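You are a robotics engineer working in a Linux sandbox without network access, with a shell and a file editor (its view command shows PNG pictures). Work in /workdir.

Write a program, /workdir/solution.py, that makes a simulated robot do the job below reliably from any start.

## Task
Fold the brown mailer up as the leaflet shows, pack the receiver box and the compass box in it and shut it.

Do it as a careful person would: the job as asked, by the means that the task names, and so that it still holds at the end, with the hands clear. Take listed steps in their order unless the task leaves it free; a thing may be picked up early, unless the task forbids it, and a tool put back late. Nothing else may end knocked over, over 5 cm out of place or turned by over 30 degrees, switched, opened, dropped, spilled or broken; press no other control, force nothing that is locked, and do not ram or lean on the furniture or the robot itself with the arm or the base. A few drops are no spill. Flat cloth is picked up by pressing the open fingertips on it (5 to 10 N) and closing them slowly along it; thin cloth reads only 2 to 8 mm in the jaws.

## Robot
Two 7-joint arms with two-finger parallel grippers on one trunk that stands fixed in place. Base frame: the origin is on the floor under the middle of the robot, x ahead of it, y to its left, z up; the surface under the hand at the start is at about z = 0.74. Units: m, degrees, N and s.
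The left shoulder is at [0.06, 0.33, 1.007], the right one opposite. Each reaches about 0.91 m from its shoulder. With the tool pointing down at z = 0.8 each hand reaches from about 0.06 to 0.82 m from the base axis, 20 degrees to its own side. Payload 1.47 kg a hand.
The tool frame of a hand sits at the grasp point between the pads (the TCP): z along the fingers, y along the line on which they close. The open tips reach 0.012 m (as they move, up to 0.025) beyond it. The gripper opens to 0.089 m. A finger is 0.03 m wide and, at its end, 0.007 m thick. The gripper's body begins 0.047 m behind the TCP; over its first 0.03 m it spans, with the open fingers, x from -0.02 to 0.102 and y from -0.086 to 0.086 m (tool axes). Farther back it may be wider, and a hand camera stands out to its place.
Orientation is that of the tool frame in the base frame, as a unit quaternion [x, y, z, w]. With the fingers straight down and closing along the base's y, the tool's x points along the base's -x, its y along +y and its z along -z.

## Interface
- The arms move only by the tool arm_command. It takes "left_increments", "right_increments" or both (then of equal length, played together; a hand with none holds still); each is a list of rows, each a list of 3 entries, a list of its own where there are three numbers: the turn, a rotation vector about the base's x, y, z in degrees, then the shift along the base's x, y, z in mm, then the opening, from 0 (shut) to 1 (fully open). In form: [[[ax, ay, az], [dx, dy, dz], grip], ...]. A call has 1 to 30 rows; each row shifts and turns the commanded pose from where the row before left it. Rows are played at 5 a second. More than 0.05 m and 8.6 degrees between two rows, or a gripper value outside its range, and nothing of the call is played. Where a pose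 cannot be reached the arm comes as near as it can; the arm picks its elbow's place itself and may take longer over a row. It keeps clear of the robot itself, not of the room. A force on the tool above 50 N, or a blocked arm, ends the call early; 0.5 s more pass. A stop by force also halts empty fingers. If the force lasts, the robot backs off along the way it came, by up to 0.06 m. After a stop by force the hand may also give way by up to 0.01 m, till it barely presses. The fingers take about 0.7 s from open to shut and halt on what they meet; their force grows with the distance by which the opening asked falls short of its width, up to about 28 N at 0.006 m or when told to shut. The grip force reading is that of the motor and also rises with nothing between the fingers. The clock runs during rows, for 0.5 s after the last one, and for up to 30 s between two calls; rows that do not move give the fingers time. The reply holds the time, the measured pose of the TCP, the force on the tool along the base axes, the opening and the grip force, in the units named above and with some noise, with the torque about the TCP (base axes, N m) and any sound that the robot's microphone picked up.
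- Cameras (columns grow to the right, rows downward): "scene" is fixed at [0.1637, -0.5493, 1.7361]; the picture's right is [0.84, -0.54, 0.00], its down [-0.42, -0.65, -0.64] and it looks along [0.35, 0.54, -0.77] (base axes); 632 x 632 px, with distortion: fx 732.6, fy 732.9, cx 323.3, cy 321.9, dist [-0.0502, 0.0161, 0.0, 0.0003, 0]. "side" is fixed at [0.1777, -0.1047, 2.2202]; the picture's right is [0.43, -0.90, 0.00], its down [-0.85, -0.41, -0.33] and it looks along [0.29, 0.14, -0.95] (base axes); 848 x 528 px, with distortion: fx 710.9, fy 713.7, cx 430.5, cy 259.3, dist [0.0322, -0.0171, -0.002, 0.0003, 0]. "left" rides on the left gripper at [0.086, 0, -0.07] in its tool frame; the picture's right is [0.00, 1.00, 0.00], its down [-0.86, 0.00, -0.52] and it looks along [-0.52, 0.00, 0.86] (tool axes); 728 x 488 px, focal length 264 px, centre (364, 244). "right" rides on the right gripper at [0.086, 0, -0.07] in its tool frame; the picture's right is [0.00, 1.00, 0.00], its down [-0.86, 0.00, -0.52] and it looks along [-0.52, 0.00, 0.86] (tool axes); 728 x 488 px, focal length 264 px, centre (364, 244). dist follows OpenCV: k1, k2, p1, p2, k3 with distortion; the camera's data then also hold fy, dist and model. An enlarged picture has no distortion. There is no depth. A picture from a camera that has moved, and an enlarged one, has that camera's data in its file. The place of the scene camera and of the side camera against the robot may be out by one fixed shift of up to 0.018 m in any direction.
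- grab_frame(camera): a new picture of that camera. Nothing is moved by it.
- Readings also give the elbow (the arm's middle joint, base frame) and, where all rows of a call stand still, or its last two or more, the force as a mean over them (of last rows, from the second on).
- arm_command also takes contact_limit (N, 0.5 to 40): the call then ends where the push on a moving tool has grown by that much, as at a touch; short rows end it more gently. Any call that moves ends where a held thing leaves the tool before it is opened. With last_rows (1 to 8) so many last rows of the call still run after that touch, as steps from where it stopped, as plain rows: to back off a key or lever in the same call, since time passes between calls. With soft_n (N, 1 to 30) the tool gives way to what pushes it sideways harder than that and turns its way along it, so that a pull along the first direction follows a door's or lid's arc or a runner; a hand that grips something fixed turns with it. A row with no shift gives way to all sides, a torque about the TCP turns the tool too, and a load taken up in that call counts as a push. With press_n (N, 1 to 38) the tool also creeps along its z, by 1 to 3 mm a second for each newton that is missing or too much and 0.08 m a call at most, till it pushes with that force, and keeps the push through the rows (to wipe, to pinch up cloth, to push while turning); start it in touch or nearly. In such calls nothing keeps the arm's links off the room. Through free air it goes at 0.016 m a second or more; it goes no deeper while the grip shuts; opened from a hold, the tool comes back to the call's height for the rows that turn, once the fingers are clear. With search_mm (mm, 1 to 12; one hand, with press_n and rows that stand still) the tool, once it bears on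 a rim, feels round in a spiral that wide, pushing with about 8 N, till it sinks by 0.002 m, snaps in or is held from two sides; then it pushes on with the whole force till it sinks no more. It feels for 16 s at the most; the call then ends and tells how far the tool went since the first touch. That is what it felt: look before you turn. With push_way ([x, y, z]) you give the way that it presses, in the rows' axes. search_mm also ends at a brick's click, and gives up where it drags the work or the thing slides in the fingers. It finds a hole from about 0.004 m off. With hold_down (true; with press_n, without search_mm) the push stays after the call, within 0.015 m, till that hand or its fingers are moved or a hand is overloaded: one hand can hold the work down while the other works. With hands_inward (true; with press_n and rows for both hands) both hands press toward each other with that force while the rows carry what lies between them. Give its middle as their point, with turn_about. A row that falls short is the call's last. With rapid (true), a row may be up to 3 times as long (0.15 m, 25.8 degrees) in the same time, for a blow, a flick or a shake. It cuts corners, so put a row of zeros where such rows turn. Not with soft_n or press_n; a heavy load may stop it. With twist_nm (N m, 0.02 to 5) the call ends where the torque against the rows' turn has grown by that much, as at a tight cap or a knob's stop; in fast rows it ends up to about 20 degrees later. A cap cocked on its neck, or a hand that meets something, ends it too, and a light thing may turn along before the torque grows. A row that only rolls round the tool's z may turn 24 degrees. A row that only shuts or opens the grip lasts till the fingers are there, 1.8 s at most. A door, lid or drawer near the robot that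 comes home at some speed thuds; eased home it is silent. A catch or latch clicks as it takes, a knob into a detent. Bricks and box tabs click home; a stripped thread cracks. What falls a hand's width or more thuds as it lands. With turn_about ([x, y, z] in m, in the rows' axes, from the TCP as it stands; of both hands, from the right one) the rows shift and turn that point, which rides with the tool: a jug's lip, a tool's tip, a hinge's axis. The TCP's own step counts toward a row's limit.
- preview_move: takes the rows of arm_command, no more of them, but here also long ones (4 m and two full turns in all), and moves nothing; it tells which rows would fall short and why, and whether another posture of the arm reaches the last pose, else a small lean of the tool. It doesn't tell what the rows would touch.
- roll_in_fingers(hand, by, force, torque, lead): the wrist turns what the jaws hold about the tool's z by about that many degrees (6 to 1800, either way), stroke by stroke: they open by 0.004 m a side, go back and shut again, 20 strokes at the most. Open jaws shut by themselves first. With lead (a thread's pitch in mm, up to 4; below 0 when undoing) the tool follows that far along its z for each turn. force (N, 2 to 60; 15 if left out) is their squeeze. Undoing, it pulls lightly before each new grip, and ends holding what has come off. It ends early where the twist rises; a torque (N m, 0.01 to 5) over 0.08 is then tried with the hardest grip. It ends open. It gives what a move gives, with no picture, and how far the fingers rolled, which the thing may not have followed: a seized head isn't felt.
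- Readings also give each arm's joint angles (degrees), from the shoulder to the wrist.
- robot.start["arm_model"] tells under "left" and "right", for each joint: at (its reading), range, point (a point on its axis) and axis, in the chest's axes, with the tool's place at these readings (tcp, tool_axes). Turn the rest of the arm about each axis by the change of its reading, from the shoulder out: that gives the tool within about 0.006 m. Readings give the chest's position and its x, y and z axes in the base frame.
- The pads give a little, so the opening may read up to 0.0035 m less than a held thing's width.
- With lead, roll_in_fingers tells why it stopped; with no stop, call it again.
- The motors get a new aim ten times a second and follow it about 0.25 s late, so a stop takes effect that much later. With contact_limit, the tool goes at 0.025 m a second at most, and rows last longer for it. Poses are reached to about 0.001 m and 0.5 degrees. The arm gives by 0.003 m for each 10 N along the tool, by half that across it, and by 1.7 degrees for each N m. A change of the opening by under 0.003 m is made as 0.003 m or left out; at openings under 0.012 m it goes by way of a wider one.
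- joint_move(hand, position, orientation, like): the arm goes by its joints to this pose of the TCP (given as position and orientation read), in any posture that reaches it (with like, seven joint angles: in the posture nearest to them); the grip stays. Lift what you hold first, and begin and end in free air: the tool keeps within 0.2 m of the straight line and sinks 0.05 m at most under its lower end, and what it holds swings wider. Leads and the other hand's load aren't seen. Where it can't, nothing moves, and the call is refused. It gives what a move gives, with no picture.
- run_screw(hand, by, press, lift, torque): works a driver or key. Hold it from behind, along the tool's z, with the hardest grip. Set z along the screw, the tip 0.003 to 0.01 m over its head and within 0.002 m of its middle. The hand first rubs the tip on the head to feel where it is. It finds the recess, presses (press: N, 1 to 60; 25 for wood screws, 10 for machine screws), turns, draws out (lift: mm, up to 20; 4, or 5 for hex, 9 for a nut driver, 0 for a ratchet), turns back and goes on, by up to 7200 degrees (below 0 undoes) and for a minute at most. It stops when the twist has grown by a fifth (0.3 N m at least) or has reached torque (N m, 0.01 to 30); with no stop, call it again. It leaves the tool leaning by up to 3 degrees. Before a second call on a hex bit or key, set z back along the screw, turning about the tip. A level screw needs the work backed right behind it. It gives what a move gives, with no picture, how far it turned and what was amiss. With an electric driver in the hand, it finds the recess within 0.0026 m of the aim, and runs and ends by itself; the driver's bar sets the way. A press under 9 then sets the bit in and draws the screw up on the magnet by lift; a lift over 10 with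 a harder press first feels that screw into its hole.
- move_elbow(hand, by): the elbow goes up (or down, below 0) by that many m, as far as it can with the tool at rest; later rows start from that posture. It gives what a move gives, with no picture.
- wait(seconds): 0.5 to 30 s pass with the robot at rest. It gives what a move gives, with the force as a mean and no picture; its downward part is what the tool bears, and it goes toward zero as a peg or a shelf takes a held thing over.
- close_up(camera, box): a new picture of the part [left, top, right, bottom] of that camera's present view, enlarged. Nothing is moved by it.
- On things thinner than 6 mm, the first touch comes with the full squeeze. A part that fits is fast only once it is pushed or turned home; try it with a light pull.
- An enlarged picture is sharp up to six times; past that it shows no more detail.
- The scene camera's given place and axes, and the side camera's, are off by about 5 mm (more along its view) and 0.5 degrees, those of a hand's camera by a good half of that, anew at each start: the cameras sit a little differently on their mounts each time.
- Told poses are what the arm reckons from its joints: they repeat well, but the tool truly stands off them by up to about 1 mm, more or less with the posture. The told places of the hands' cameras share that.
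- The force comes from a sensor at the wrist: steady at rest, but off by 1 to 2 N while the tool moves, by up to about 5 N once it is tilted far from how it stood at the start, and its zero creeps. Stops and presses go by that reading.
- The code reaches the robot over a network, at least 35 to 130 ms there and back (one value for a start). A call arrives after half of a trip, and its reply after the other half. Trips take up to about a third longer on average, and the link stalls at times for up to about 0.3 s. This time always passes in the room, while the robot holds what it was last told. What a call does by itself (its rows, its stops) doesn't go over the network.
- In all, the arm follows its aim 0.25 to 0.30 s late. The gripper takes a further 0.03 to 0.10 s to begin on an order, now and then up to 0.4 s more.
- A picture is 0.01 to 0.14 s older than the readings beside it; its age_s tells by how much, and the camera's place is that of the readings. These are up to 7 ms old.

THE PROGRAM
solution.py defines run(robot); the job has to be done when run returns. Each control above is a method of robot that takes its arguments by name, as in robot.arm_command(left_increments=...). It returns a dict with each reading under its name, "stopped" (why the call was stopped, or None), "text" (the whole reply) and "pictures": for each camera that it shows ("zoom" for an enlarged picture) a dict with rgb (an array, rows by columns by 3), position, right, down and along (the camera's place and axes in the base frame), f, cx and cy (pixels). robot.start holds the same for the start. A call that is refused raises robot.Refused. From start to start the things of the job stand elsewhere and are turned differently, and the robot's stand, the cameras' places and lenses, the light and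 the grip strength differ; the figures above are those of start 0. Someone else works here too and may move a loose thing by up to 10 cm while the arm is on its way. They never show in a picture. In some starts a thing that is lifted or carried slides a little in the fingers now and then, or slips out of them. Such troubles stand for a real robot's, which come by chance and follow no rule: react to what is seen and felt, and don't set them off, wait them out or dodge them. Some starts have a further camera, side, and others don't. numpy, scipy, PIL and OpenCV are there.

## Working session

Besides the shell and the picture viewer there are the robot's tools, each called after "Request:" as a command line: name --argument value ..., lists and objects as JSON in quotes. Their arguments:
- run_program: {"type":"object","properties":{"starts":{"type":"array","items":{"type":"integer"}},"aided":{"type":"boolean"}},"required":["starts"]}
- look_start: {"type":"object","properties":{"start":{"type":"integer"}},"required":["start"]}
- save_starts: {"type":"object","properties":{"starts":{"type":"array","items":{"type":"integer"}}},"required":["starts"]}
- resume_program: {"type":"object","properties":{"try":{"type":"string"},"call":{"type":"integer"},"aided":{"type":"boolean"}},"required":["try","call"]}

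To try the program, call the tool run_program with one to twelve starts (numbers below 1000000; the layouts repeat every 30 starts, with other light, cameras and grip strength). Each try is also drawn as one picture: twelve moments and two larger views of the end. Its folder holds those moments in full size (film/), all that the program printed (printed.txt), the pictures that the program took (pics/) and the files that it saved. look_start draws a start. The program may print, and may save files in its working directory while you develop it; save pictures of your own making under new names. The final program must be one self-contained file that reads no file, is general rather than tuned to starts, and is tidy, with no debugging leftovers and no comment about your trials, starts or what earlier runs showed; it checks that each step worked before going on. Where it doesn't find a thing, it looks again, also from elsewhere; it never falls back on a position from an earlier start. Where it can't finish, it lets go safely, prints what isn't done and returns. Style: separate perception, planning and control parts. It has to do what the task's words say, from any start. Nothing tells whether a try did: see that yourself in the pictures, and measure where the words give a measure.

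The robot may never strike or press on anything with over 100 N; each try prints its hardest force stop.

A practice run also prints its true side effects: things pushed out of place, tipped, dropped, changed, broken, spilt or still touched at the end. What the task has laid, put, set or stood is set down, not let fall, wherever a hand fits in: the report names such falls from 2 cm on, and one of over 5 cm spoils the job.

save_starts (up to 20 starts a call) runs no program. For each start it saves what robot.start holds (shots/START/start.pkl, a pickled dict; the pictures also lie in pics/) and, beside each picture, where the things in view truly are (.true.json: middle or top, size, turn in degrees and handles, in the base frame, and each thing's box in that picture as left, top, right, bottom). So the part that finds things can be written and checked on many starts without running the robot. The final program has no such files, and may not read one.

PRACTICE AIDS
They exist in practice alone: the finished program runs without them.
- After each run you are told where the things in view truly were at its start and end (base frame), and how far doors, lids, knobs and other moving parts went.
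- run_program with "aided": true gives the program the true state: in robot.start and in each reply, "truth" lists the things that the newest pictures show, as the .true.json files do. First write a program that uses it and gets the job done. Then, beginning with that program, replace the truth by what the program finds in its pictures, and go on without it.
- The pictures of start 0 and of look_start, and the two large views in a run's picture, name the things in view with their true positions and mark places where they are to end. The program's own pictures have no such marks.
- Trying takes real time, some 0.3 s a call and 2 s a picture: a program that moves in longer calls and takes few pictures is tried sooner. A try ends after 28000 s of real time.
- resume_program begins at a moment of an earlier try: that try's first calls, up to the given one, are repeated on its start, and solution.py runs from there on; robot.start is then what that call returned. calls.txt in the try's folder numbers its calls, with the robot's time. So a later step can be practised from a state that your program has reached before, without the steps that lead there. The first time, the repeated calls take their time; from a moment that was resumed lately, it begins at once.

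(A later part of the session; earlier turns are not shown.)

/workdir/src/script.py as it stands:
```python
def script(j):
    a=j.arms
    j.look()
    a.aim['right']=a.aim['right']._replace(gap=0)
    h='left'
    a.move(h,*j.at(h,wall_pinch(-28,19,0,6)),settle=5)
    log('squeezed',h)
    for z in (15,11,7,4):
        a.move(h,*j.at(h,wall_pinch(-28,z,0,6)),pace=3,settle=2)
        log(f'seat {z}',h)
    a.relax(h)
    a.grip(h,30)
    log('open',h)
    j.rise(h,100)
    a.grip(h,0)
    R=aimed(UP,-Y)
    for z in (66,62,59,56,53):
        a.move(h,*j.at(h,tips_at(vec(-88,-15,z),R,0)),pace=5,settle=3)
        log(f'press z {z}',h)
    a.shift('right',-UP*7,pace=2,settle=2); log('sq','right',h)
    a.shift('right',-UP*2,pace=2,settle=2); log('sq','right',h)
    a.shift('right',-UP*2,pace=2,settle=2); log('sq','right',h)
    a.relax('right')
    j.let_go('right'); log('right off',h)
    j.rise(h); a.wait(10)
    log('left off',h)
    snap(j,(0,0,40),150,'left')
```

Request:
resume_program --try "runs/043_start5" --call 160 --aided true

```text
start 5: the program ran to its end; ended at 503 s after 23 calls; force stops 0; side effects: none; picture: runs/044_start5/film.png
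truly, at the start (base frame, m): brown mailer middle [0.442, 0.07, 0.741], turned -89.0 degrees; receiver box middle [0.543, 0.367, 0.748], turned -84.0 degrees; brown mailer inside top [0.446, 0.07, 0.743], turned -89.0 degrees; compass box middle [0.54, -0.197, 0.748], turned -132.0 degrees; brown mailer right inner wall middle [0.444, -0.118, 0.741], turned to 0.0 degrees (shut 90.0, open 0.0); brown mailer right wall top middle [0.444, -0.086, 0.741], turned to 0.0 degrees (shut 90.0, open 0.0); brown mailer right outer wall middle [0.443, -0.053, 0.741], turned to -0.0 degrees (shut 90.0, open 0.0); brown mailer right front ear middle [0.359, -0.046, 0.741], turned to -0.0 degrees (shut 90.0, open 0.0); brown mailer right back ear middle [0.528, -0.044, 0.741], turned to 0.0 degrees (shut 90.0, open 0.0); brown mailer left inner wall middle [0.44, 0.258, 0.741], turned to 0.0 degrees (shut 90.0, open 0.0); brown mailer left wall top middle [0.44, 0.226, 0.741], turned to 0.0 degrees (shut 90.0, open 0.0); brown mailer left front ear middle [0.356, 0.184, 0.741], turned to -0.0 degrees (shut 90.0, open 0.0); brown mailer left outer wall middle [0.441, 0.193, 0.741], turned to -0.0 degrees (shut 90.0, open 0.0); brown mailer right lid wing middle [0.614, -0.032, 0.741], turned to 0.0 degrees (shut 90.0, open 0.0); brown mailer left back ear middle [0.525, 0.186, 0.741], turned to 0.0 degrees (shut 90.0, open 0.0); brown mailer front wall middle [0.356, 0.069, 0.741], turned to 0.0 degrees (shut 90.0, open 0.0)
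truly, at the end (base frame, m): brown mailer middle [0.51, 0.023, 0.741], turned -89.0 degrees; receiver box middle [0.533, 0.364, 0.748], turned -77.0 degrees; brown mailer inside top [0.514, 0.023, 0.743], turned -89.0 degrees; compass box middle [0.559, -0.226, 0.748], turned -159.0 degrees; brown mailer right lid wing middle [0.568, -0.08, 0.856], turned to 1.0 degrees (shut 90.0, open 0.0); brown mailer left lid wing middle [0.561, 0.127, 0.856], turned to 9.6 degrees (shut 90.0, open 0.0); brown mailer right back ear middle [0.543, -0.067, 0.77], turned to 89.0 degrees (shut 90.0, open 0.0); brown mailer right front ear middle [0.48, -0.068, 0.769], turned to 90.3 degrees (shut 90.0, open 0.0); brown mailer lid middle [0.566, 0.024, 0.855], turned to 0.6 degrees (shut 90.0, open 0.0); brown mailer left wall top middle [0.508, 0.113, 0.8], turned to 90.9 degrees (shut 90.0, open 0.0); brown mailer tuck flap middle [0.566, 0.024, 0.936], turned to -0.0 degrees (shut 90.0, open 0.0); brown mailer right outer wall middle [0.512, -0.1, 0.742], turned to 0.0 degrees (shut 90.0, open 0.0); brown mailer left inner wall middle [0.508, 0.109, 0.771], turned to 88.4 degrees (shut 90.0, open 0.0); brown mailer left outer wall middle [0.508, 0.116, 0.771], turned to 89.5 degrees (shut 90.0, open 0.0); brown mailer right wall top middle [0.513, -0.133, 0.742], turned to -0.1 degrees (shut 90.0, open 0.0); brown mailer back wall middle [0.566, 0.024, 0.771], turned to 89.5 degrees (shut 90.0, open 0.0)
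truly, parts that move: brown mailer right inner wall turns from 90 (shut) to 0 (open) degrees: 0 at the start, 0 to 0.1 on the way, 0.1 at the end; brown mailer right wall top turns from 90 (shut) to 0 (open) degrees: 0 at the start, -0.1 to 0 on the way, -0.1 at the end; brown mailer right outer wall turns from 90 (shut) to 0 (open) degrees: -0 at the start, -0 to 0.8 on the way, 0 at the end; brown mailer right front ear turns from 90 (shut) to 0 (open) degrees: -0 at the start, -0 to 92.6 on the way, 90.3 at the end; brown mailer right back ear turns from 90 (shut) to 0 (open) degrees: 0 at the start, 0 to 92.2 on the way, 89 at the end; brown mailer left inner wall turns from 90 (shut) to 0 (open) degrees: 0 at the start, 0 to 109.5 on the way, 88.4 at the end; brown mailer left wall top turns from 90 (shut) to 0 (open) degrees: 0 at the start, 0 to 92.1 on the way, 90.9 at the end; brown mailer left front ear turns from 90 (shut) to 0 (open) degrees: -0 at the start, -0 to 102.1 on the way, 89.5 at the end
 0
[3 t465] seat 11 |l e[-0.4  0.9  8. ] F[-2.8 -5.9 20.3] g9.1/6 G19 | BW=86? FW=87 LBE=90 LFE=90 LIW=107 LOW=90 LWT=73 RBE=90 RFE=91 | off [-0. -1.  1.] 0 tilt 0
[4 t466] seat 7 |l e[-0.2  2.   4.5] F[-2.1 -0.7 12. ] g9.1/6 G11 | BW=86? FW=88 LBE=90 LFE=90 LIW=104 LOW=90 LWT=77 RBE=90 RFE=91 | off [0. 0. 1.] 0 tilt 0
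[5 t467] seat 4 |l e[-0.3  2.2  5.1] F[-2.1 -0.8 12.1] g9.1/6 G10 | BW=86? FW=88 LBE=90 LFE=90 LIW=103 LOW=90 LWT=78 RBE=91 RFE=91 | off [0. 0. 1.] 0 tilt 0
[7 t470] open |l e[0.  0.  0.9] F[ 0.1 -0.3  0.7] g29.6/30 G0 | BW=86? FW=88 LBE=90 LFE=90 LIW=102 LOW=90 LWT=77 RBE=90 RFE=90 | off [-1.  0.  2.] -1 tilt 0
[10 t475] press z 66 |l e[ 0.1 -0.2 -1.1] F[ 0.1 -0.3  0.2] g0.0/0 G22 | BW=86? FW=88? LBE=90 LFE=90 LIW=102 LLW=10 LOW=90 LWT=77 RBE=90 RFE=90 | off [-1.  1.  2.] -1 tilt 0
[11 t477] press z 62 |l e[ 0.3 -0.1  0.9] F[ 0.3 -1.5  4.7] g0.0/0 G22 | BW=86? FW=88? LBE=90 LFE=90 LIW=99 LLW=10 LOW=90 LWT=80 RBE=90 RFE=90 | off [-1.  1.  1.] -1 tilt 0
   SOUND heard: click, click
[12 t478] press z 59 |l e[0.7 0.1 3.6] F[ 0.  -4.3 10.7] g0.0/0 G22 | BW=86? FW=88? LBE=90 LFE=90 LIW=99 LLW=10 LOW=90 LWT=80 RBE=90 RFE=90 | off [-1.  1.  1.] -1 tilt 0
[13 t480] press z 56 |l e[0.8 0.3 6.5] F[ 0.4 -5.7 15.1] g0.0/0 G23 | BW=86? FW=88? LBE=90 LFE=90 LIW=99 LLW=10 LOW=90 LWT=80 RBE=90 RFE=90 | off [-1.  1.  1.] -1 tilt 0
[14 t481] press z 53 |l e[1.2 0.7 8.7] F[-0.1 -8.5 19.9] g0.0/0 G23 | BW=86? FW=88? LBE=90 LFE=90 LIW=91 LLW=10 LOW=90 LWT=90 RBE=90 RFE=90 | off [-1.  1.  1.] -1 tilt 0
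[15 t483] sq |r e[-0.9 -0.1  4. ] F[ 1.2 -3.5  9.5] g3.1/0 G25 |l e[1.3 0.9 8.6] F[ 0.  -7.4 19.5] g0.0/0 G22 | BW=86? FW=88? LBE=90 LFE=90 LIW=90 LLW=10 LOW=90 LWT=90 RBE=91 RFE=91 | off [-1.  1.  1.] -1 tilt 0
[16 t484] sq |r e[-1.   0.   5.9] F[ 2.2 -4.8 12.7] g3.1/0 G25 |l e[1.3 1.  8.6] F[-0.1 -7.1 19.2] g0.0/0 G23 | BW=86? FW=88? LBE=90 LFE=90 LIW=90 LLW=10 LOW=90 LWT=90 RBE=91 RFE=91 | off [-1.  1.  1.] -1 tilt 0
[17 t486] sq |r e[-1.   0.2  7.7] F[ 3.3 -6.5 16.6] g3.1/0 G25 |l e[1.3 1.  8.6] F[ 0.2 -6.6 18.9] g0.0/0 G23 | BW=86? FW=88? LBE=90 LFE=90 LIW=90 LLW=10 LOW=90 LWT=90 RBE=91 RFE=91 | off [-1.  1.  1.] -1 tilt 0
[20 t491] right off |l e[1.5 1.3 8.5] F[-0.  -6.7 19.1] g0.0/0 G23 | BW=86? FW=91 LBE=90 LFE=90 LIW=88 LLW=10 LOW=90 LWT=92 RBE=89 RFE=90 | off [-1.  1.  1.] -1 tilt 0
[22 t503] left off |l e[ 0.   0.2 -0.7] F[-0.1 -0.2  0.4] g0.0/0 G22 | BW=86? FW=91? LBE=90? LFE=90 LIW=88 LLW=10 LOW=90 LWT=91 RBE=89 RFE=90 | off [-2.   1.1  1. ] -1 tilt 0
```

```bash
cd /workdir && ls && cat b.sh && wc src/* && cat src/a_geometry.py src/c_plan.py
```

```text
__pycache__
b.sh
dev
pics
runs
shots
solution.py
src
start0
util_truth.py
#!/bin/bash
# builds a development solution.py from src and the script on stdin
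cd /workdir; cat > src/script.py; cat src/a_geometry.py src/b_*.py src/c_plan.py src/d_control.py src/e_job.py src/z_dev.py src/script.py > solution.py 2>/dev/null; python3 -m py_compile solution.py
  109   375  2853 src/a_geometry.py
  264  1863 12349 src/c_plan.py
  101   435  4597 src/d_control.py
  212   954  9581 src/e_job.py
   27    44   869 src/script.py
   64   453  3647 src/z_dev.py
  777  4124 33896 total
"""Folds the brown mailer, packs the receiver box and the compass box, and shuts it.

Lengths are in mm, angles in degrees and forces in N. The mailer's own frame lies on the
table under the middle of its base: x along the long side, y toward the lid, z up.
"""
from collections import namedtuple

import cv2
import numpy as np
from scipy.optimize import least_squares
from scipy.spatial.transform import Rotation

# ======================================================================================
# Geometry
# ======================================================================================

X, Y, UP = np.eye(3)
HANDS = ("left", "right")
SIDE = {"left": -1, "right": 1}
OTHER = {"left": "right", "right": "left"}
TABLE = 740.0
JAW = 88.9

CARD = 3.0
HALF_LENGTH, HALF_WIDTH = 93.2, 56.5
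WALL = 59.0
EAR_X, WING_X = 90.0, 82.0
WALL_TOP, INNER_WALL = 6.8, 55.0
LID, TUCK = 109.5, 52.0
LID_CREASE = np.array([0, HALF_WIDTH, CARD / 2 + WALL])

Pose = namedtuple("Pose", "p R gap")


class Trouble(Exception):
    """A step has not worked."""


def sin(a):
    return np.sin(np.radians(a))


def cos(a):
    return np.cos(np.radians(a))


def vec(*v):
    return np.array(v, float)


def unit(v):
    return np.asarray(v, float) / np.linalg.norm(v)


def wrap(a, period=360):
    return (a + period / 2) % period - period / 2


def turn(axis, angle):
    return Rotation.from_rotvec(unit(axis) * angle, degrees=True).as_matrix()


def turn_between(R0, R1):
    return Rotation.from_matrix(R1 @ R0.T).as_rotvec(degrees=True)


def steps(a, b, size):
    return np.linspace(a, b, int(np.ceil(abs(b - a) / size)) + 1)


def shifted(pose, by):
    return pose._replace(p=pose.p + by)


def swung(pose, point, axis, angle):
    """The pose turned about the line through point along axis."""
    R = turn(axis, angle)
    return Pose(point + R @ (pose.p - point), R @ pose.R, pose.gap)


def mirrored(pose, side):
    """A pose planned for the mailer's left side, for the given side."""
    if side < 0:
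        return pose
    flip = np.diag([-1.0, 1, 1])
    return Pose(flip @ pose.p, flip @ pose.R @ np.diag([1.0, -1, 1]), pose.gap)


class Place:
    """Where a thing lies on the table and how it is turned."""

    def __init__(self, x, y, yaw):
        self.x, self.y, self.yaw = float(x), float(y), float(yaw)
        self.origin, self.R = vec(x, y, TABLE), turn(UP, yaw)

    def point(self, p):
        return self.origin + np.asarray(p, float) @ self.R.T

    def local(self, p):
        return (np.asarray(p, float) - self.origin) @ self.R

    def pose(self, pose):
        return Pose(self.point(pose.p), self.R @ pose.R, pose.gap)

    def local_pose(self, pose):
        return Pose(self.local(pose.p), self.R.T @ pose.R, pose.gap)

    def moved(self, x, y, yaw=0.0):
        return Place(*self.point((x, y, 0))[:2], self.yaw + yaw)


# ======================================================================================
# Planning: the arms' postures, and the fingers' paths in the mailer's frame
# ======================================================================================

HAND_SHAPE = [((0, 0, 8), (0, 0, -25), 16), ((0, -36, -45), (0, 36, -45), 17), ((0, -25, -72), (0, 25, -72), 28),
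              ((0, 0, -105), (0, 0, -260), 48), ((40, 0, -120), (92, 0, -85), 18), ((-35, 0, -100), (-35, 0, -115), 22)]


def clearance(one, other):
    """The least distance between two sets of spheres."""
    apart = np.linalg.norm(one[:, None, :3] - other[None, :, :3], axis=2)
    return (apart - one[:, None, 3] - other[None, :, 3]).min()


class Kinematics:
    """One arm's joints."""

    def __init__(self, start, hand):
        model, chest = start["arm_model"][hand], np.array(start["chest position"]) * 1000
        frame = np.array(start["chest axes"]).T
        self.side, self.zero, self.range = SIDE[hand], np.array(model["at"]), np.array(model["range"])
        self.points = np.array(model["point"]) @ frame.T * 1000 + chest
        self.axes = np.array([frame @ unit(a) for a in model["axis"]])
        self.tcp = frame @ np.array(model["tcp"]) * 1000 + chest
        self.tool = Rotation.from_matrix(frame @ np.array(model["tool_axes"]).T).as_matrix()

    def forward(self, q):
        """The tool's place and axes, and a point on each joint's axis with that axis."""
        turns = Rotation.from_rotvec(self.axes * np.radians(q - self.zero)[:, None]).as_matrix()
        R, t, points, axes = np.eye(3), np.zeros(3), np.empty((7, 3)), np.empty((7, 3))
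        for i in range(7):
            points[i], axes[i] = R @ self.points[i] + t, R @ self.axes[i]
            R = R @ turns[i]
            t = points[i] - R @ self.points[i]
        return R @ self.tcp + t, R @ self.tool, points, axes

    def inverse(self, pose, q, relax=0):
        """Joint angles near q for the pose, or None. The first relax steps untwist the arm."""
        q = np.array(q, float)
        for step in range(relax + 15):
            p, R, points, axes = self.forward(q)
            error = np.r_[(pose.p - p) / 300, np.radians(turn_between(R, pose.R))]
            if step >= relax and np.linalg.norm(error) < 1e-3:
                return q
            J = np.vstack([np.cross(axes, p - points).T / 300, axes.T])
            inverse = J.T @ np.linalg.inv(J @ J.T + 1e-4 * np.eye(6))
            dq = inverse @ error
            if step < relax:
                dq -= (np.eye(7) - inverse @ J) @ np.radians(q * vec(0, 0, 0.3, 0, 0.09, 0, 0.03))
            dq *= min(1, 0.4 / np.abs(dq).max())
            q = np.clip(q + np.degrees(dq), self.range[:, 0] + 2, self.range[:, 1] - 2)
        return None

    def body(self, q):
        """Spheres (x, y, z, radius) that cover the arm and its shut hand."""
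        p, R, points, axes = self.forward(q)
        elbow, wrist, across = points[3], points[5], axes[5] * self.side
        bend = wrist - axes[4] * np.sign(axes[4] @ (wrist - elbow)) * 180
        links = [(points[1], elbow, 62), (elbow, bend, 50), (bend, wrist - across * 70, 42),
                 (wrist - across * 70, wrist + across * 10, 48), (wrist, p - R[:, 2] * 260, 50)]
        links += [(p + R @ a, p + R @ b, r) for a, b, r in HAND_SHAPE]
        return np.array([[*c, r] for a, b, r in links for c in np.linspace(a, b, 6)])

    def strain(self, q):
        margin = np.minimum(q - self.range[:, 0], self.range[:, 1] - q)
        return abs(q[2]) + 0.3 * abs(q[4]) + 0.2 * abs(q[6]) + 4 * np.maximum(0, 25 - margin).sum()

    def posture(self, poses):
        """(strain, joint angles) of the easiest posture from which all the poses can be followed."""
        away = poses[0].p - self.points[0]
        bearing = np.degrees(np.arctan2(away[1], away[0])) * self.side
        best = np.inf, None
        for wrist in (0, -80, 80):
            for roll in (0, -120, 120):
                first = q = self.inverse(poses[0], (bearing, 20, 0, 80, wrist, 60, roll), relax=25)
                worst = 0
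                for pose in poses:
                    q = None if q is None else self.inverse(pose, q)
                    worst = np.inf if q is None else max(worst, self.strain(q))
                if worst < best[0]:
                    best = worst, first
        return best


def tip_depth(gap):
    """How far the fingertips reach beyond the TCP at this opening."""
    return np.sqrt(55 ** 2 - (gap / 2 - 9) ** 2) - 30.2


def aimed(wrist, camera):
    """Tool axes for the directions from the fingertips to the wrist and to the camera's side."""
    z = -unit(wrist)
    x = unit(camera - z * (camera @ z))
    return np.column_stack([x, np.cross(z, x), z])


def leaning(toward, angle):
    return UP * cos(angle) + unit(toward) * sin(angle)


def tips_at(point, R, gap=0.0, offset=(0, 0, 0)):
    """The pose that puts the middle of the fingertips, plus an offset in tool axes, at the point."""
    return Pose(point - R @ (vec(0, 0, tip_depth(gap)) + offset), R, gap)


def touching(point, normal, R):
    """The pose in which the shut fingertips, pushing along normal, touch a plane at the point."""
    corners = np.array([(x, y, -4) for x in (-12, 12) for y in (-6.5, 6.5)])
    n = R.T @ normal
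    reach = corners @ n
    weights = np.exp((reach - reach.max()) / 2)
    corner = weights @ corners / weights.sum()
    return tips_at(point, R, 0.0, corner + n * (reach.max() - corner @ n + 4 * np.hypot(n[0], n[2])))


def flap_axes(outward, angle):
    """Along a flap that is raised by angle, and the way it goes on."""
    return outward * cos(angle) + UP * sin(angle), UP * cos(angle) - outward * sin(angle)


def edge_lift(angle, radius, camera):
    """The fingers' flat side, leaning over the front wall's edge, carries that edge up by friction."""
    R = aimed(leaning(Y, 6), camera)
    along, ahead = flap_axes(-Y, angle)
    edge = vec(0, -HALF_WIDTH, CARD / 2) + along * radius - ahead * CARD / 2
    return tips_at(edge, R, 0.0, (0, 6.5 * np.sign(R[:, 1] @ Y), 0))


def flap_push(hinge, outward, length, angle, lean, depth, gap=0.0):
    """The fingers' narrow side pushes a flap up: first on its edge, then on its face."""
    R = aimed(leaning(outward, lean), outward)
    along, ahead = flap_axes(outward, angle)
    if angle < 90 - lean:
        pose = tips_at(hinge + along * length - ahead * CARD / 2, R, gap, (-16, 0, -4 - depth))
    else:
        pose = tips_at(hinge + along * (length - depth) - ahead * (4 + CARD / 2), R, gap, (-12, 0, -4))
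    floor = touching(UP, -UP, R).p[2]
    return shifted(pose, UP * max(0, floor - pose.p[2]))


def front_wall_push(angle):
    return flap_push(vec(0, -HALF_WIDTH, CARD / 2), -Y, WALL, angle,
                     np.interp(angle, (20, 60), (22, 30)), np.interp(angle, (20, 40, 90, 120), (6, 20, 20, 12)), 24.0)


def front_wall_pinch(x, lean, angle=90, gap=0.0):
    """The jaws astride the front wall, from the left; the wall stands at angle."""
    pose = tips_at(vec(x, -HALF_WIDTH, 30), aimed(leaning(-X, lean), X))._replace(gap=gap)
    return swung(pose, vec(0, -HALF_WIDTH, CARD / 2), X, 90 - angle)


def card_press(x, y, wrist, gap=0.0):
    """The fingertips on the flat card, leaning over their narrow side."""
    pose = touching(vec(x, y, CARD), -UP, aimed(wrist, wrist * vec(1, 1, 0)))
    return Pose(pose.p + pose.R[:, 2] * (tip_depth(0) - tip_depth(gap)), pose.R, gap)


def lid_push(angle, overlap=25):
    """The fingers lie under the lid's left wing and swing the lid and the back wall forward."""
    along, ahead = flap_axes(Y, angle)
    wrist = leaning(-X, 60)
    crossing = vec(-128, HALF_WIDTH, CARD / 2) + along * 126.5 - ahead * 20
    pose = tips_at(crossing - wrist * 25 / sin(60), aimed(wrist, UP))
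    floor = touching(UP * 2, -UP, pose.R).p[2]
    return shifted(pose, UP * max(0, floor - pose.p[2]) + X * (overlap - 25))


def lid_press(angle):
    """The fingertips press on the lid near its hinge and overfold the back wall."""
    along, ahead = flap_axes(Y, angle)
    return touching(vec(-66, HALF_WIDTH, CARD / 2) + along * 88 - ahead * CARD / 2, ahead, aimed(vec(-0.75, 0.3, 0.6), UP))


def corner_push(hinge, inward, angle, radius, R):
    """The fingertips swing a flap that points to the left round an upright crease."""
    along, ahead = -X * cos(angle) + inward * sin(angle), X * sin(angle) + inward * cos(angle)
    return touching(hinge + along * radius - ahead * CARD / 2, ahead, R)


def ear_push(end, angle, wall):
    """Folds in the left ear of the front wall (end -1) or the back wall (end 1)."""
    rise, inward = flap_axes(end * Y, wall)
    R = aimed(leaning(-X, 50) - Y * (0.15 if end > 0 else 0), -Y)
    return corner_push(vec(-EAR_X, end * HALF_WIDTH, CARD / 2) + rise * 22, inward, angle, 40, R)


def wall_pinch(y, height, lean, gap=0.0):
    """The jaws astride the left ears or the finished left wall."""
    return tips_at(vec(-EAR_X, y, height), aimed(leaning(-Y, lean), -Y))._replace(gap=gap)


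def side_wall_lift(angle):
    """The right-hand finger's back lies under the left side wall's end and raises it."""
    along, ahead = flap_axes(-X, angle)
    lean, reach = np.interp(angle, (45, 90), (40, 30)), WALL + WALL_TOP + INNER_WALL
    R, gap = aimed(leaning(-X, lean), -Y), 14.0
    inward = np.sign(R[:, 1] @ X)
    depth = np.interp(angle, (20, 45), (15, 18))
    hinge = vec(-HALF_LENGTH, -28, CARD / 2) - ahead * CARD / 2
    if angle < 90 - lean:
        pose = tips_at(hinge + along * reach, R, gap, (0, inward * (gap / 2 + 10), -depth))
    else:
        pose = tips_at(hinge + along * (reach - depth), R, gap, (0, inward * (gap / 2 + 6.5), 0))
    floor = tips_at(UP * 2, R, gap, (0, -inward * (gap / 2 + 6.5), 0)).p[2]
    return shifted(pose, UP * max(0, floor - pose.p[2]))


def side_wall_roll(angle):
    """One finger rolls the left inner wall over by angle while the other backs the outer wall."""
    fold = vec(-HALF_LENGTH, -28, CARD / 2 + WALL)
    top = min(angle, 90)
    hinge = fold + (UP * cos(top) + X * sin(top)) * WALL_TOP
    along, ahead = UP * cos(angle) + X * sin(angle), X * cos(angle) - UP * sin(angle)
    contact = hinge + along * np.interp(angle, (0, 90, 120, 160), (37, 35, 37, 46)) - ahead * CARD / 2
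    lean = np.interp(angle, (0, 90, 160), (30, 20, -5))
    R = aimed(leaning(-X, lean), -Y)
    inward = np.sign(R[:, 1] @ X)
    edge = np.interp(angle, (60, 80), (6.5, 0))
    back = -HALF_LENGTH - np.interp(angle, (80, 110, 145, 160), (10, CARD / 2, CARD / 2, 5))
    gap = max(14.0 if angle < 90 else 0.0, (contact[0] - back) / cos(lean) - edge)
    return tips_at(contact, R, gap, (0, inward * (gap / 2 + edge), 0))


def side_wall_squeeze(height, gap=6.0):
    """Leaning inward, so that only the inner fingertip presses and the wall's top can sink."""
    return tips_at(vec(-EAR_X - 2, -28, height), aimed(leaning(X, 5), -Y))._replace(gap=gap)


def lid_axes(angle):
    """Along the lid, and the way it shuts; at 0 it stands upright."""
    return flap_axes(Y, 90 + angle)


def tuck_pinch(angle, lid=0.0, gap=0.0):
    """The jaws on the tuck flap's left end."""
    along, _ = lid_axes(lid + angle)
    crease = LID_CREASE + lid_axes(lid)[0] * LID
    return tips_at(crease + along * 27 - X * 48, aimed(-X, along))._replace(gap=gap)


def wing_push(angle, lid):
    """Folds in the left wing of the lid."""
    rise, inward = lid_axes(lid)
    return corner_push(LID_CREASE - X * WING_X + rise * 60, inward, angle, 35, aimed(leaning(-X, 80), -Y))


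def wall_press():
    """The fingers lie on the left wall's top, clear of the wing."""
    R = aimed(leaning(-X, 68), -Y)
    return tips_at(vec(-90, -12, WALL + CARD), R, 0.0, (0, -6.5 * np.sign(R[:, 1] @ UP), 0))


def lid_shut(lid, tuck=None, reach=38.0, lean=0.0, gap=85.0):
    """The rear fingertip bears on the lid; with tuck, the front one folds the tuck flap that far."""
    along, ahead = lid_axes(lid)
    crease = LID_CREASE + along * LID - X * 12
    rear = crease - along * reach - ahead * CARD / 2
    if tuck is not None:
        along, ahead = lid_axes(lid + tuck)
        gap, lean = np.linalg.norm(crease + along * reach - ahead * CARD / 2 - rear), lid + tuck / 2 - 90
    R = aimed(leaning(-Y, lean), -X)
    return tips_at(rear, R, gap, (0, np.sign(R[:, 1] @ Y) * gap / 2, 0))
```

```bash
cd /workdir && cat src/d_control.py src/e_job.py src/z_dev.py
```

```text
# ======================================================================================
# Control
# ======================================================================================

class Arms:
    """Moves the hands through poses in the base frame and keeps the newest readings."""

    def __init__(self, robot):
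        self.robot, self.reading = robot, robot.start
        self.aim = {hand: self.pose(hand) for hand in HANDS}
        self.zero = {hand: np.zeros(3) for hand in HANDS}
        self.model = {hand: Kinematics(robot.start, hand) for hand in HANDS}

    def pose(self, hand):
        r = self.reading
        return Pose(np.array(r[hand + "_position"]) * 1000,
                    Rotation.from_quat(r[hand + "_orientation"]).as_matrix(), r[hand + "_opening"] * 1000)

    def force(self, hand):
        return self.reading[hand + "_force"] - self.zero[hand]

    def joints(self, hand):
        return np.array(self.reading[hand + "_joint angles"])

    def call(self, name, **arguments):
        try:
            self.reading = getattr(self.robot, name)(**arguments)
        except self.robot.Refused as refusal:
            raise Trouble(f"the robot refused {name}: {refusal}") from None
        return self.reading

    def resume(self, hand):
        self.aim[hand] = self.pose(hand)._replace(gap=self.aim[hand].gap)

    @staticmethod
    def rows(last, poses, pace):
        """The path cut into steps that are no longer than pace."""
        for goal in poses:
            twist = turn_between(last.R, goal.R)
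            count = int(np.ceil(max(np.linalg.norm(goal.p - last.p) / pace, np.linalg.norm(twist) / min(8, pace), 1e-6)))
            for t in np.arange(1, count + 1) / count:
                yield Pose(last.p + t * (goal.p - last.p), Rotation.from_rotvec(twist * t, degrees=True).as_matrix() @ last.R,
                           last.gap + t * (goal.gap - last.gap))
            last = goal

    def follow(self, hand, poses, pace=25, settle=0, **options):
        """Plays the path; tells whether it was played to its end."""
        rows = list(self.rows(self.aim[hand], poses, pace))
        rows += rows[-1:] * settle
        while rows:
            batch, rows, increments = rows[:30], rows[30:], []
            for pose in batch:
                old, self.aim[hand] = self.aim[hand], pose
                increments.append([turn_between(old.R, pose.R).round(4).tolist(), (pose.p - old.p).round(3).tolist(),
                                   float(np.clip(pose.gap / JAW, 0, 1))])
            reply = self.call("arm_command", **{hand + "_increments": increments}, **options)
            if reply["stopped"] or "out of reach" in reply["text"]:
                self.resume(hand)
                if "held thing left" not in (reply["stopped"] or ""):
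                    return False
                reached = int(np.argmin([np.linalg.norm(pose.p - self.aim[hand].p) for pose in batch]))
                rows = list(self.rows(self.aim[hand], batch[reached:] + rows, pace))
        return True

    def move(self, hand, *poses, **options):
        if not self.follow(hand, poses, **options):
            raise Trouble(f"the {hand} hand was stopped: {self.reading['stopped'] or 'out of reach'}")

    def shift(self, hand, by, **options):
        self.move(hand, shifted(self.aim[hand], by), **options)

    def grip(self, hand, gap):
        self.move(hand, self.aim[hand]._replace(gap=gap), settle=2)

    def travel(self, hand, *poses):
        """Goes by the joints to the first pose, in a posture that suits all of them."""
        _, q = self.model[hand].posture(poses)
        if q is None:
            raise Trouble(f"the {hand} arm cannot reach")
        if abs(poses[0].gap - self.aim[hand].gap) > 1:
            self.grip(hand, poses[0].gap)
        self.call("joint_move", hand=hand, position=(poses[0].p / 1000).tolist(),
                  orientation=Rotation.from_matrix(poses[0].R).as_quat().tolist(), like=q.tolist())
        self.resume(hand)

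    def tare(self, hand):
        self.move(hand, self.aim[hand], settle=2)
        self.zero[hand] = self.zero[hand] + self.force(hand)

    def bear(self, hand, force):
        """One step toward feeling this force on the tool."""
        self.shift(hand, (self.force(hand) - force) * vec(0.5, 0.5, 0.45), pace=2, settle=2)

    def relax(self, hand):
        """Takes the load off the arm where it stands."""
        self.move(hand, shifted(self.pose(hand), -UP)._replace(gap=self.aim[hand].gap), pace=4, settle=1)

    def wait(self, seconds):
        self.call("wait", seconds=seconds)


# ======================================================================================
# The job
# ======================================================================================

SETTING = 20


class Job:
    def __init__(self, robot):
        self.arms = Arms(robot)
        self.mailer = None

    def at(self, hand, *poses):
        """Poses planned for the left hand in the mailer's frame, for this hand in the base frame."""
        return [self.mailer.pose(mirrored(pose, SIDE[hand])) for pose in poses]

    def easiest(self, hand, choices):
        return min(choices, key=lambda poses: self.arms.model[hand].posture(poses)[0])

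    def rise(self, hand, height=170):
        """Straight up, clear of the mailer."""
        self.arms.shift(hand, UP * max(1, TABLE + height - self.arms.aim[hand].p[2]))

    def place(self, *poses):
        return [self.mailer.pose(pose) for pose in poses]

    def enter(self, hand, poses, height=100, pace=25):
        """Comes down from above to the first of the poses, in a posture that suits them all."""
        self.arms.travel(hand, shifted(poses[0], UP * height), *poses[::max(1, len(poses) // 5)], poses[-1])
        self.arms.move(hand, poses[0], pace=pace)

    def hold_down(self, hand, pose, force):
        """Presses straight down, without dragging the card along."""
        self.enter(hand, [shifted(pose, UP * 5)])
        self.arms.tare(hand)
        self.arms.move(hand, pose, settle=2)
        for level in (*steps(0, force, 7)[1:], force):
            self.arms.bear(hand, UP * level)

    def let_up(self, hand, height=170):
        for share in (0.5, 0):
            self.arms.bear(hand, UP * share * self.arms.force(hand)[2])
        self.rise(hand, height)

    def prise_front_wall(self, push):
        """Pushes on the front wall's edge with that force and carries it up by friction."""
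        arms, hand, back = self.arms, "right", self.mailer.R @ Y
        camera = min((X, -X), key=lambda c: arms.model[hand].posture(self.place(edge_lift(0, WALL, c)))[0])
        start, = self.place(shifted(edge_lift(0, WALL + 8, camera), -UP * 0.3))
        self.enter(hand, [shifted(start, UP * 10)])
        arms.tare(hand)
        arms.move(hand, start, pace=5)
        squeeze = -2.0
        for level in (0.3 * push, 0.6 * push, 0.9 * push, push):
            arms.bear("left", UP * 31 + back * level / 2)
            squeeze += min(5, (level + arms.force(hand) @ back) / 1.5)
            arms.move(hand, *self.place(edge_lift(0, WALL - squeeze, camera)), pace=2, settle=2)
        for a0, a1 in ((0, 10), (10, 22), (22, 35), (35, 52)):
            squeeze += np.clip((push + arms.force(hand) @ back) / 1.5, -2, 4)
            arms.move(hand, *self.place(*(edge_lift(a, WALL - squeeze, camera) for a in steps(a0, a1, 3))), pace=3, settle=2)
        log(f'prised sq {squeeze:.1f}', hand, 'left')
        arms.shift(hand, -back * 50, pace=5)
        arms.bear("left", UP * 24)
        self.rise(hand, 110)

    def raise_front_wall(self):
        arms = self.arms
        self.hold_down("left", *self.place(card_press(0, 10, vec(-0.55, 0.4, 1))), 30)
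        self.look()
        self.prise_front_wall(16)
        log('released', 'left')
        self.look()
        path = self.place(shifted(front_wall_push(15), -Y * 20), *(front_wall_push(a) for a in steps(15, 145, 4)))
        self.enter("right", path, 90)
        arms.move("right", *path, pace=6)
        arms.wait(SETTING)
        log('overfolded', "right", "left")
        arms.move("right", *self.place(*(front_wall_push(a) for a in steps(145, 60, 8))), pace=10)
        self.rise("right")
        self.let_up("left")
        log('front up')

    def stand_by(self, hand):
        pose = Pose(vec(420, -SIDE[hand] * 380, TABLE + 230), aimed(UP, X), self.arms.aim[hand].gap)
        self.arms.travel(hand, pose)

    def pinch_front_wall(self, hand, angle=83):
        arms = self.arms
        self.enter(hand, self.at(hand, front_wall_pinch(-45, 25, 80, 50)), 90, 15)
        arms.move(hand, *self.at(hand, front_wall_pinch(-45, 25, angle, 50)))
        arms.grip(hand, 0)
        log('pinched', hand)

    def let_go(self, hand, height=130):
        self.arms.grip(hand, 40)
        self.rise(hand, height)

    def raise_back_wall(self):
        arms, holder, pusher = self.arms, "right", "left"
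        self.look()
        self.stand_by(pusher)
        self.pinch_front_wall(holder)
        self.look()
        path = self.at(pusher, lid_push(10, -25), *(lid_push(a) for a in steps(10, 160, 5)))
        self.enter(pusher, path, 90)
        self.tilt(holder, 8)
        arms.move(pusher, path[1], pace=8)
        self.tilt(holder, -8)
        self.let_go(holder)
        self.hold_down(holder, *self.at(holder, card_press(-15, 0, vec(-0.7, -0.2, 1))), 20)
        self.look()
        arms.move(pusher, *self.at(pusher, *(lid_push(a) for a in steps(10, 100, 5))), pace=12)
        arms.wait(8)
        log('lid 100', pusher)
        arms.move(pusher, *self.at(pusher, *(lid_push(a) for a in steps(100, 50, 5))), pace=15)
        self.let_up(holder, 130)
        self.hold_down(holder, *self.at(holder, card_press(-172, 0, vec(-0.45, 0, 1), 76)), 22)
        self.look()
        arms.move(pusher, *self.at(pusher, *(lid_push(a) for a in steps(50, 95, 5)), lid_press(105)), pace=10)
        log('lid 105', pusher, holder)
        for a0, a1 in ((105, 135), (135, 142), (142, 148)):
            arms.move(pusher, *self.at(pusher, *(lid_press(a) for a in steps(a0, a1, 5))), pace=8, settle=1)
            log(f'lid {a1}', pusher, holder)
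        arms.wait(SETTING)
        log('set', pusher)
        arms.move(pusher, *self.at(pusher, *(lid_press(a) for a in steps(148, 80, 8)), shifted(lid_press(80), vec(-110, 15, 20))), pace=12)
        self.let_up(holder)
        log('back up')

    def fold_ear(self, hand, end, angle, wall):
        arms = self.arms
        start = shifted(ear_push(end, 0, wall), end * Y * 12)
        path = self.at(hand, shifted(start, -X * 45), start, *(ear_push(end, a, wall) for a in steps(0, angle, 6)))
        self.enter(hand, path, 60)
        arms.move(hand, *path, pace=7, settle=1)
        arms.wait(15)
        log(f'ear {end}', hand, OTHER[hand])
        back = [ear_push(end, a, wall) for a in steps(angle, 70, 10)]
        arms.move(hand, *self.at(hand, *back, shifted(back[-1], vec(-50, 0, 20))), pace=10)
        log('rest')

    def hold_ears(self, hand):
        self.arms.move(OTHER[hand], *self.at(OTHER[hand], front_wall_pinch(-45, 25, 76)), pace=3)
        self.enter(hand, self.at(hand, wall_pinch(1.5, 18, 4, 40)), 90, 15)
        self.arms.tare(hand)
        self.arms.grip(hand, 0)
        log('ears pinched', hand, OTHER[hand])
        self.let_go(OTHER[hand])

    def square_walls(self, hand, travel):
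        """Pushes the pinched tips of both ears down, which sets both long walls upright."""
        arms = self.arms
        goal = arms.pose(hand).p[2] - travel
        for step in (8, *[2.5] * 7):
            left = arms.pose(hand).p[2] - goal
            if left < 0.5:
                break
            arms.shift(hand, -UP * min(step, left), pace=2, settle=2)
            log(f'square {left:.1f}', hand)
        arms.relax(hand)
        log('relaxed', hand)

    def tilt(self, hand, angle, reach=215):
        """Rolls the pinched mailer so that its side away from this hand comes up."""
        pivot, = self.at(hand, Pose(vec(-reach, 0, 0), np.eye(3), 0))
        self.arms.move(hand, swung(self.arms.aim[hand], pivot.p, self.mailer.R @ Y * SIDE[hand], angle), pace=5)

    def side_wall(self, hand, reach, angle):
        arms, holder = self.arms, OTHER[hand]
        path = self.at(hand, shifted(side_wall_lift(20), -X * 40), *(side_wall_lift(a) for a in steps(20, 88, 4)))
        self.enter(hand, path, 60)
        self.tilt(holder, angle, reach)
        arms.move(hand, path[1], pace=8)
        log('under', hand, holder)
        self.tilt(holder, -angle, reach)
        log('down', hand, holder)
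        arms.move(hand, *path[1:], pace=8)
        log('lifted', hand, holder)

    def roll(self, hand, first):
        arms, holder = self.arms, OTHER[hand]
        for a0, a1 in ((0, 115), (115, 160)):
            if a0 and first:
                self.square_walls(holder, 10)
            arms.move(hand, *self.at(hand, *(side_wall_roll(a) for a in steps(a0, a1, 5))), pace=5, settle=1)
            log(f'roll {a1}', hand, holder)
        arms.move(hand, *self.at(hand, side_wall_squeeze(16)), settle=5)
        log('squeezed', hand, holder)
        for z in (12, 8, 4):
            arms.move(hand, *self.at(hand, side_wall_squeeze(z)), pace=3, settle=2)
            log(f'seat {z}', hand)
        arms.relax(hand)
        log('eased', hand)

    def drag(self, target):
        arms, hand = self.arms, "right"
        self.look()
        self.stand_by("left")
        grasp = front_wall_pinch(-30, 0, 83, 0)
        turned = wrap(target.yaw - self.mailer.yaw)
        way = [Place(self.mailer.x + t * (target.x - self.mailer.x), self.mailer.y + t * (target.y - self.mailer.y), self.mailer.yaw + t * turned) for t in np.linspace(0, 1, 12)]
        path = self.easiest(hand, [[place.pose(swung(mirrored(grasp, 1), mirrored(grasp, 1).p, grasp.R[:, 2], flip)) for place in way] for flip in (0, 180)])
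        self.enter(hand, [pose._replace(gap=50) for pose in path], 90, 15)
        arms.grip(hand, 0)
        log('pinched', hand)
        arms.move(hand, *path, pace=15)
        arms.grip(hand, 40)
        self.rise(hand)
        self.mailer = target
        log('dragged', hand)


from PIL import Image
np.set_printoptions(precision=1, suppress=True, linewidth=200)
DEV = dict(T={}, shots=[], n=0, cams={})
_call = Arms.call
def _call2(self, name, **k):
    r = _call(self, name, **k); DEV['n'] += 1
    for t in r.get('truth') or []:
        o = DEV['T'].get(t['name'])
        if o and t['name'].endswith('box') and np.linalg.norm(np.subtract(o['centre'], t['centre'])) > .004 and not DEV.get('carry'): print(f"   MOVED [{DEV['n']} {name}]", t['name'], o['centre'], t['centre'], t['yaw'], self.pose('left').p, self.pose('right').p)
    for t in r.get('truth') or []: DEV['T'][t['name'].replace('brown mailer ', '')] = dict(t, n=DEV['n'])
    if name=='arm_command' and not r['stopped'] and 'press_n' not in k:
        for h in HANDS:
            if h+'_increments' in k: DEV.setdefault('rec',[]).append((h,self.joints(h),self.pose(h).p-self.aim[h].p,turn_between(self.aim[h].R,self.pose(h).R),np.array(r[h+'_force']),np.array(r[h+'_moment'])))
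    for l in r['text'].split('\n'):
        if 'sound' in l or 'heard' in l: print('   SOUND', l)
    if r['stopped']: print('   STOPPED', r['stopped'])
    return r
Arms.call = _call2
def short(n): return ''.join(w[0] for w in n.split()).upper() if ' ' in n else n
def log(tag, *hands):
    j = DEV['job']; a = j.arms; T = DEV['T']; o = f"[{DEV['n']} t{a.reading['time']:.0f}] {tag}"
    m = T.get('brown mailer')
    for h in hands:
        p = a.pose(h); R = j.mailer.R
        o += f" |{h[0]} e{(p.p - a.aim[h].p) @ R} F{a.force(h) @ R} g{p.gap:.1f}/{a.aim[h].gap:.0f} G{a.reading[h+'_grasp_force']:.0f}"
    ang = ' '.join(f"{short(n)}={t['now']:.0f}{'' if t.get('n',0)>=DEV['n']-1 else '?'}" for n, t in sorted(T.items()) if 'now' in t and abs(t['now']) > 1.5)
    d = j.mailer.local(np.array(m['centre']) * 1000) if m and j.mailer else None
    print(o, '|', ang, '| off', d, f"{m['yaw'] - j.mailer.yaw:.0f} tilt {m['tilt']}" if d is not None else '')
def snap(j, centre, half, cam='scene'):
    r = j.arms.robot; DEV['n'] += 1
    if cam in HANDS:
        im = r.grab_frame(camera=cam)['pictures'][cam]['rgb']
    else:
        if cam not in DEV['cams']: DEV['cams'][cam] = r.grab_frame(camera=cam)['pictures'][cam]; DEV['n'] += 1
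        c = DEV['cams'][cam]; d = j.mailer.point(centre) / 1000 - c['position']; z = d @ c['along']
        u = c['cx'] + c['f'] * (d @ c['right']) / z; v = c['cy'] + c['f'] * (d @ c['down']) / z; w = c['f'] * half / 1000 / z
        H, W = c['rgb'].shape[:2]
        im = r.close_up(camera=cam, box=[int(max(0, u - w)), int(max(0, v - w)), int(min(W, u + w)), int(min(H, v + w))])['pictures']['zoom']['rgb']
    DEV['shots'].append(im)
def sheet(cols=3, size=520):
    S = DEV['shots']
    if not S: return
    cols = min(cols, len(S)); hh = max(int(size * min(1, im.shape[0] / im.shape[1])) for im in S); W = Image.new('RGB', (size * cols, hh * ((len(S) + cols - 1) // cols)))
    for i, im in enumerate(S):
        im = Image.fromarray(im); im.thumbnail((size, size)); W.paste(im, (size * (i % cols), hh * (i // cols)))
    W.save('sheet.png')
def true_place():
    T = DEV['T']; m = T['brown mailer']; yaw = m['yaw']
    return Place(m['centre'][0] * 1000, m['centre'][1] * 1000, yaw)
def _look(self): self.mailer = true_place()
Job.look = _look
def run(robot):
    for t in robot.start.get('truth') or []: DEV['T'][t['name'].replace('brown mailer ', '')] = t
    j = DEV['job'] = Job(robot)
    try:
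        script(j)
    except Trouble as e:
        print('TROUBLE', e); log('end', 'left', 'right')
    finally:
        sheet()
        import pickle; pickle.dump(DEV.get('rec'),open('rec.pkl','wb'))
np.set_printoptions(legacy='1.25')
```

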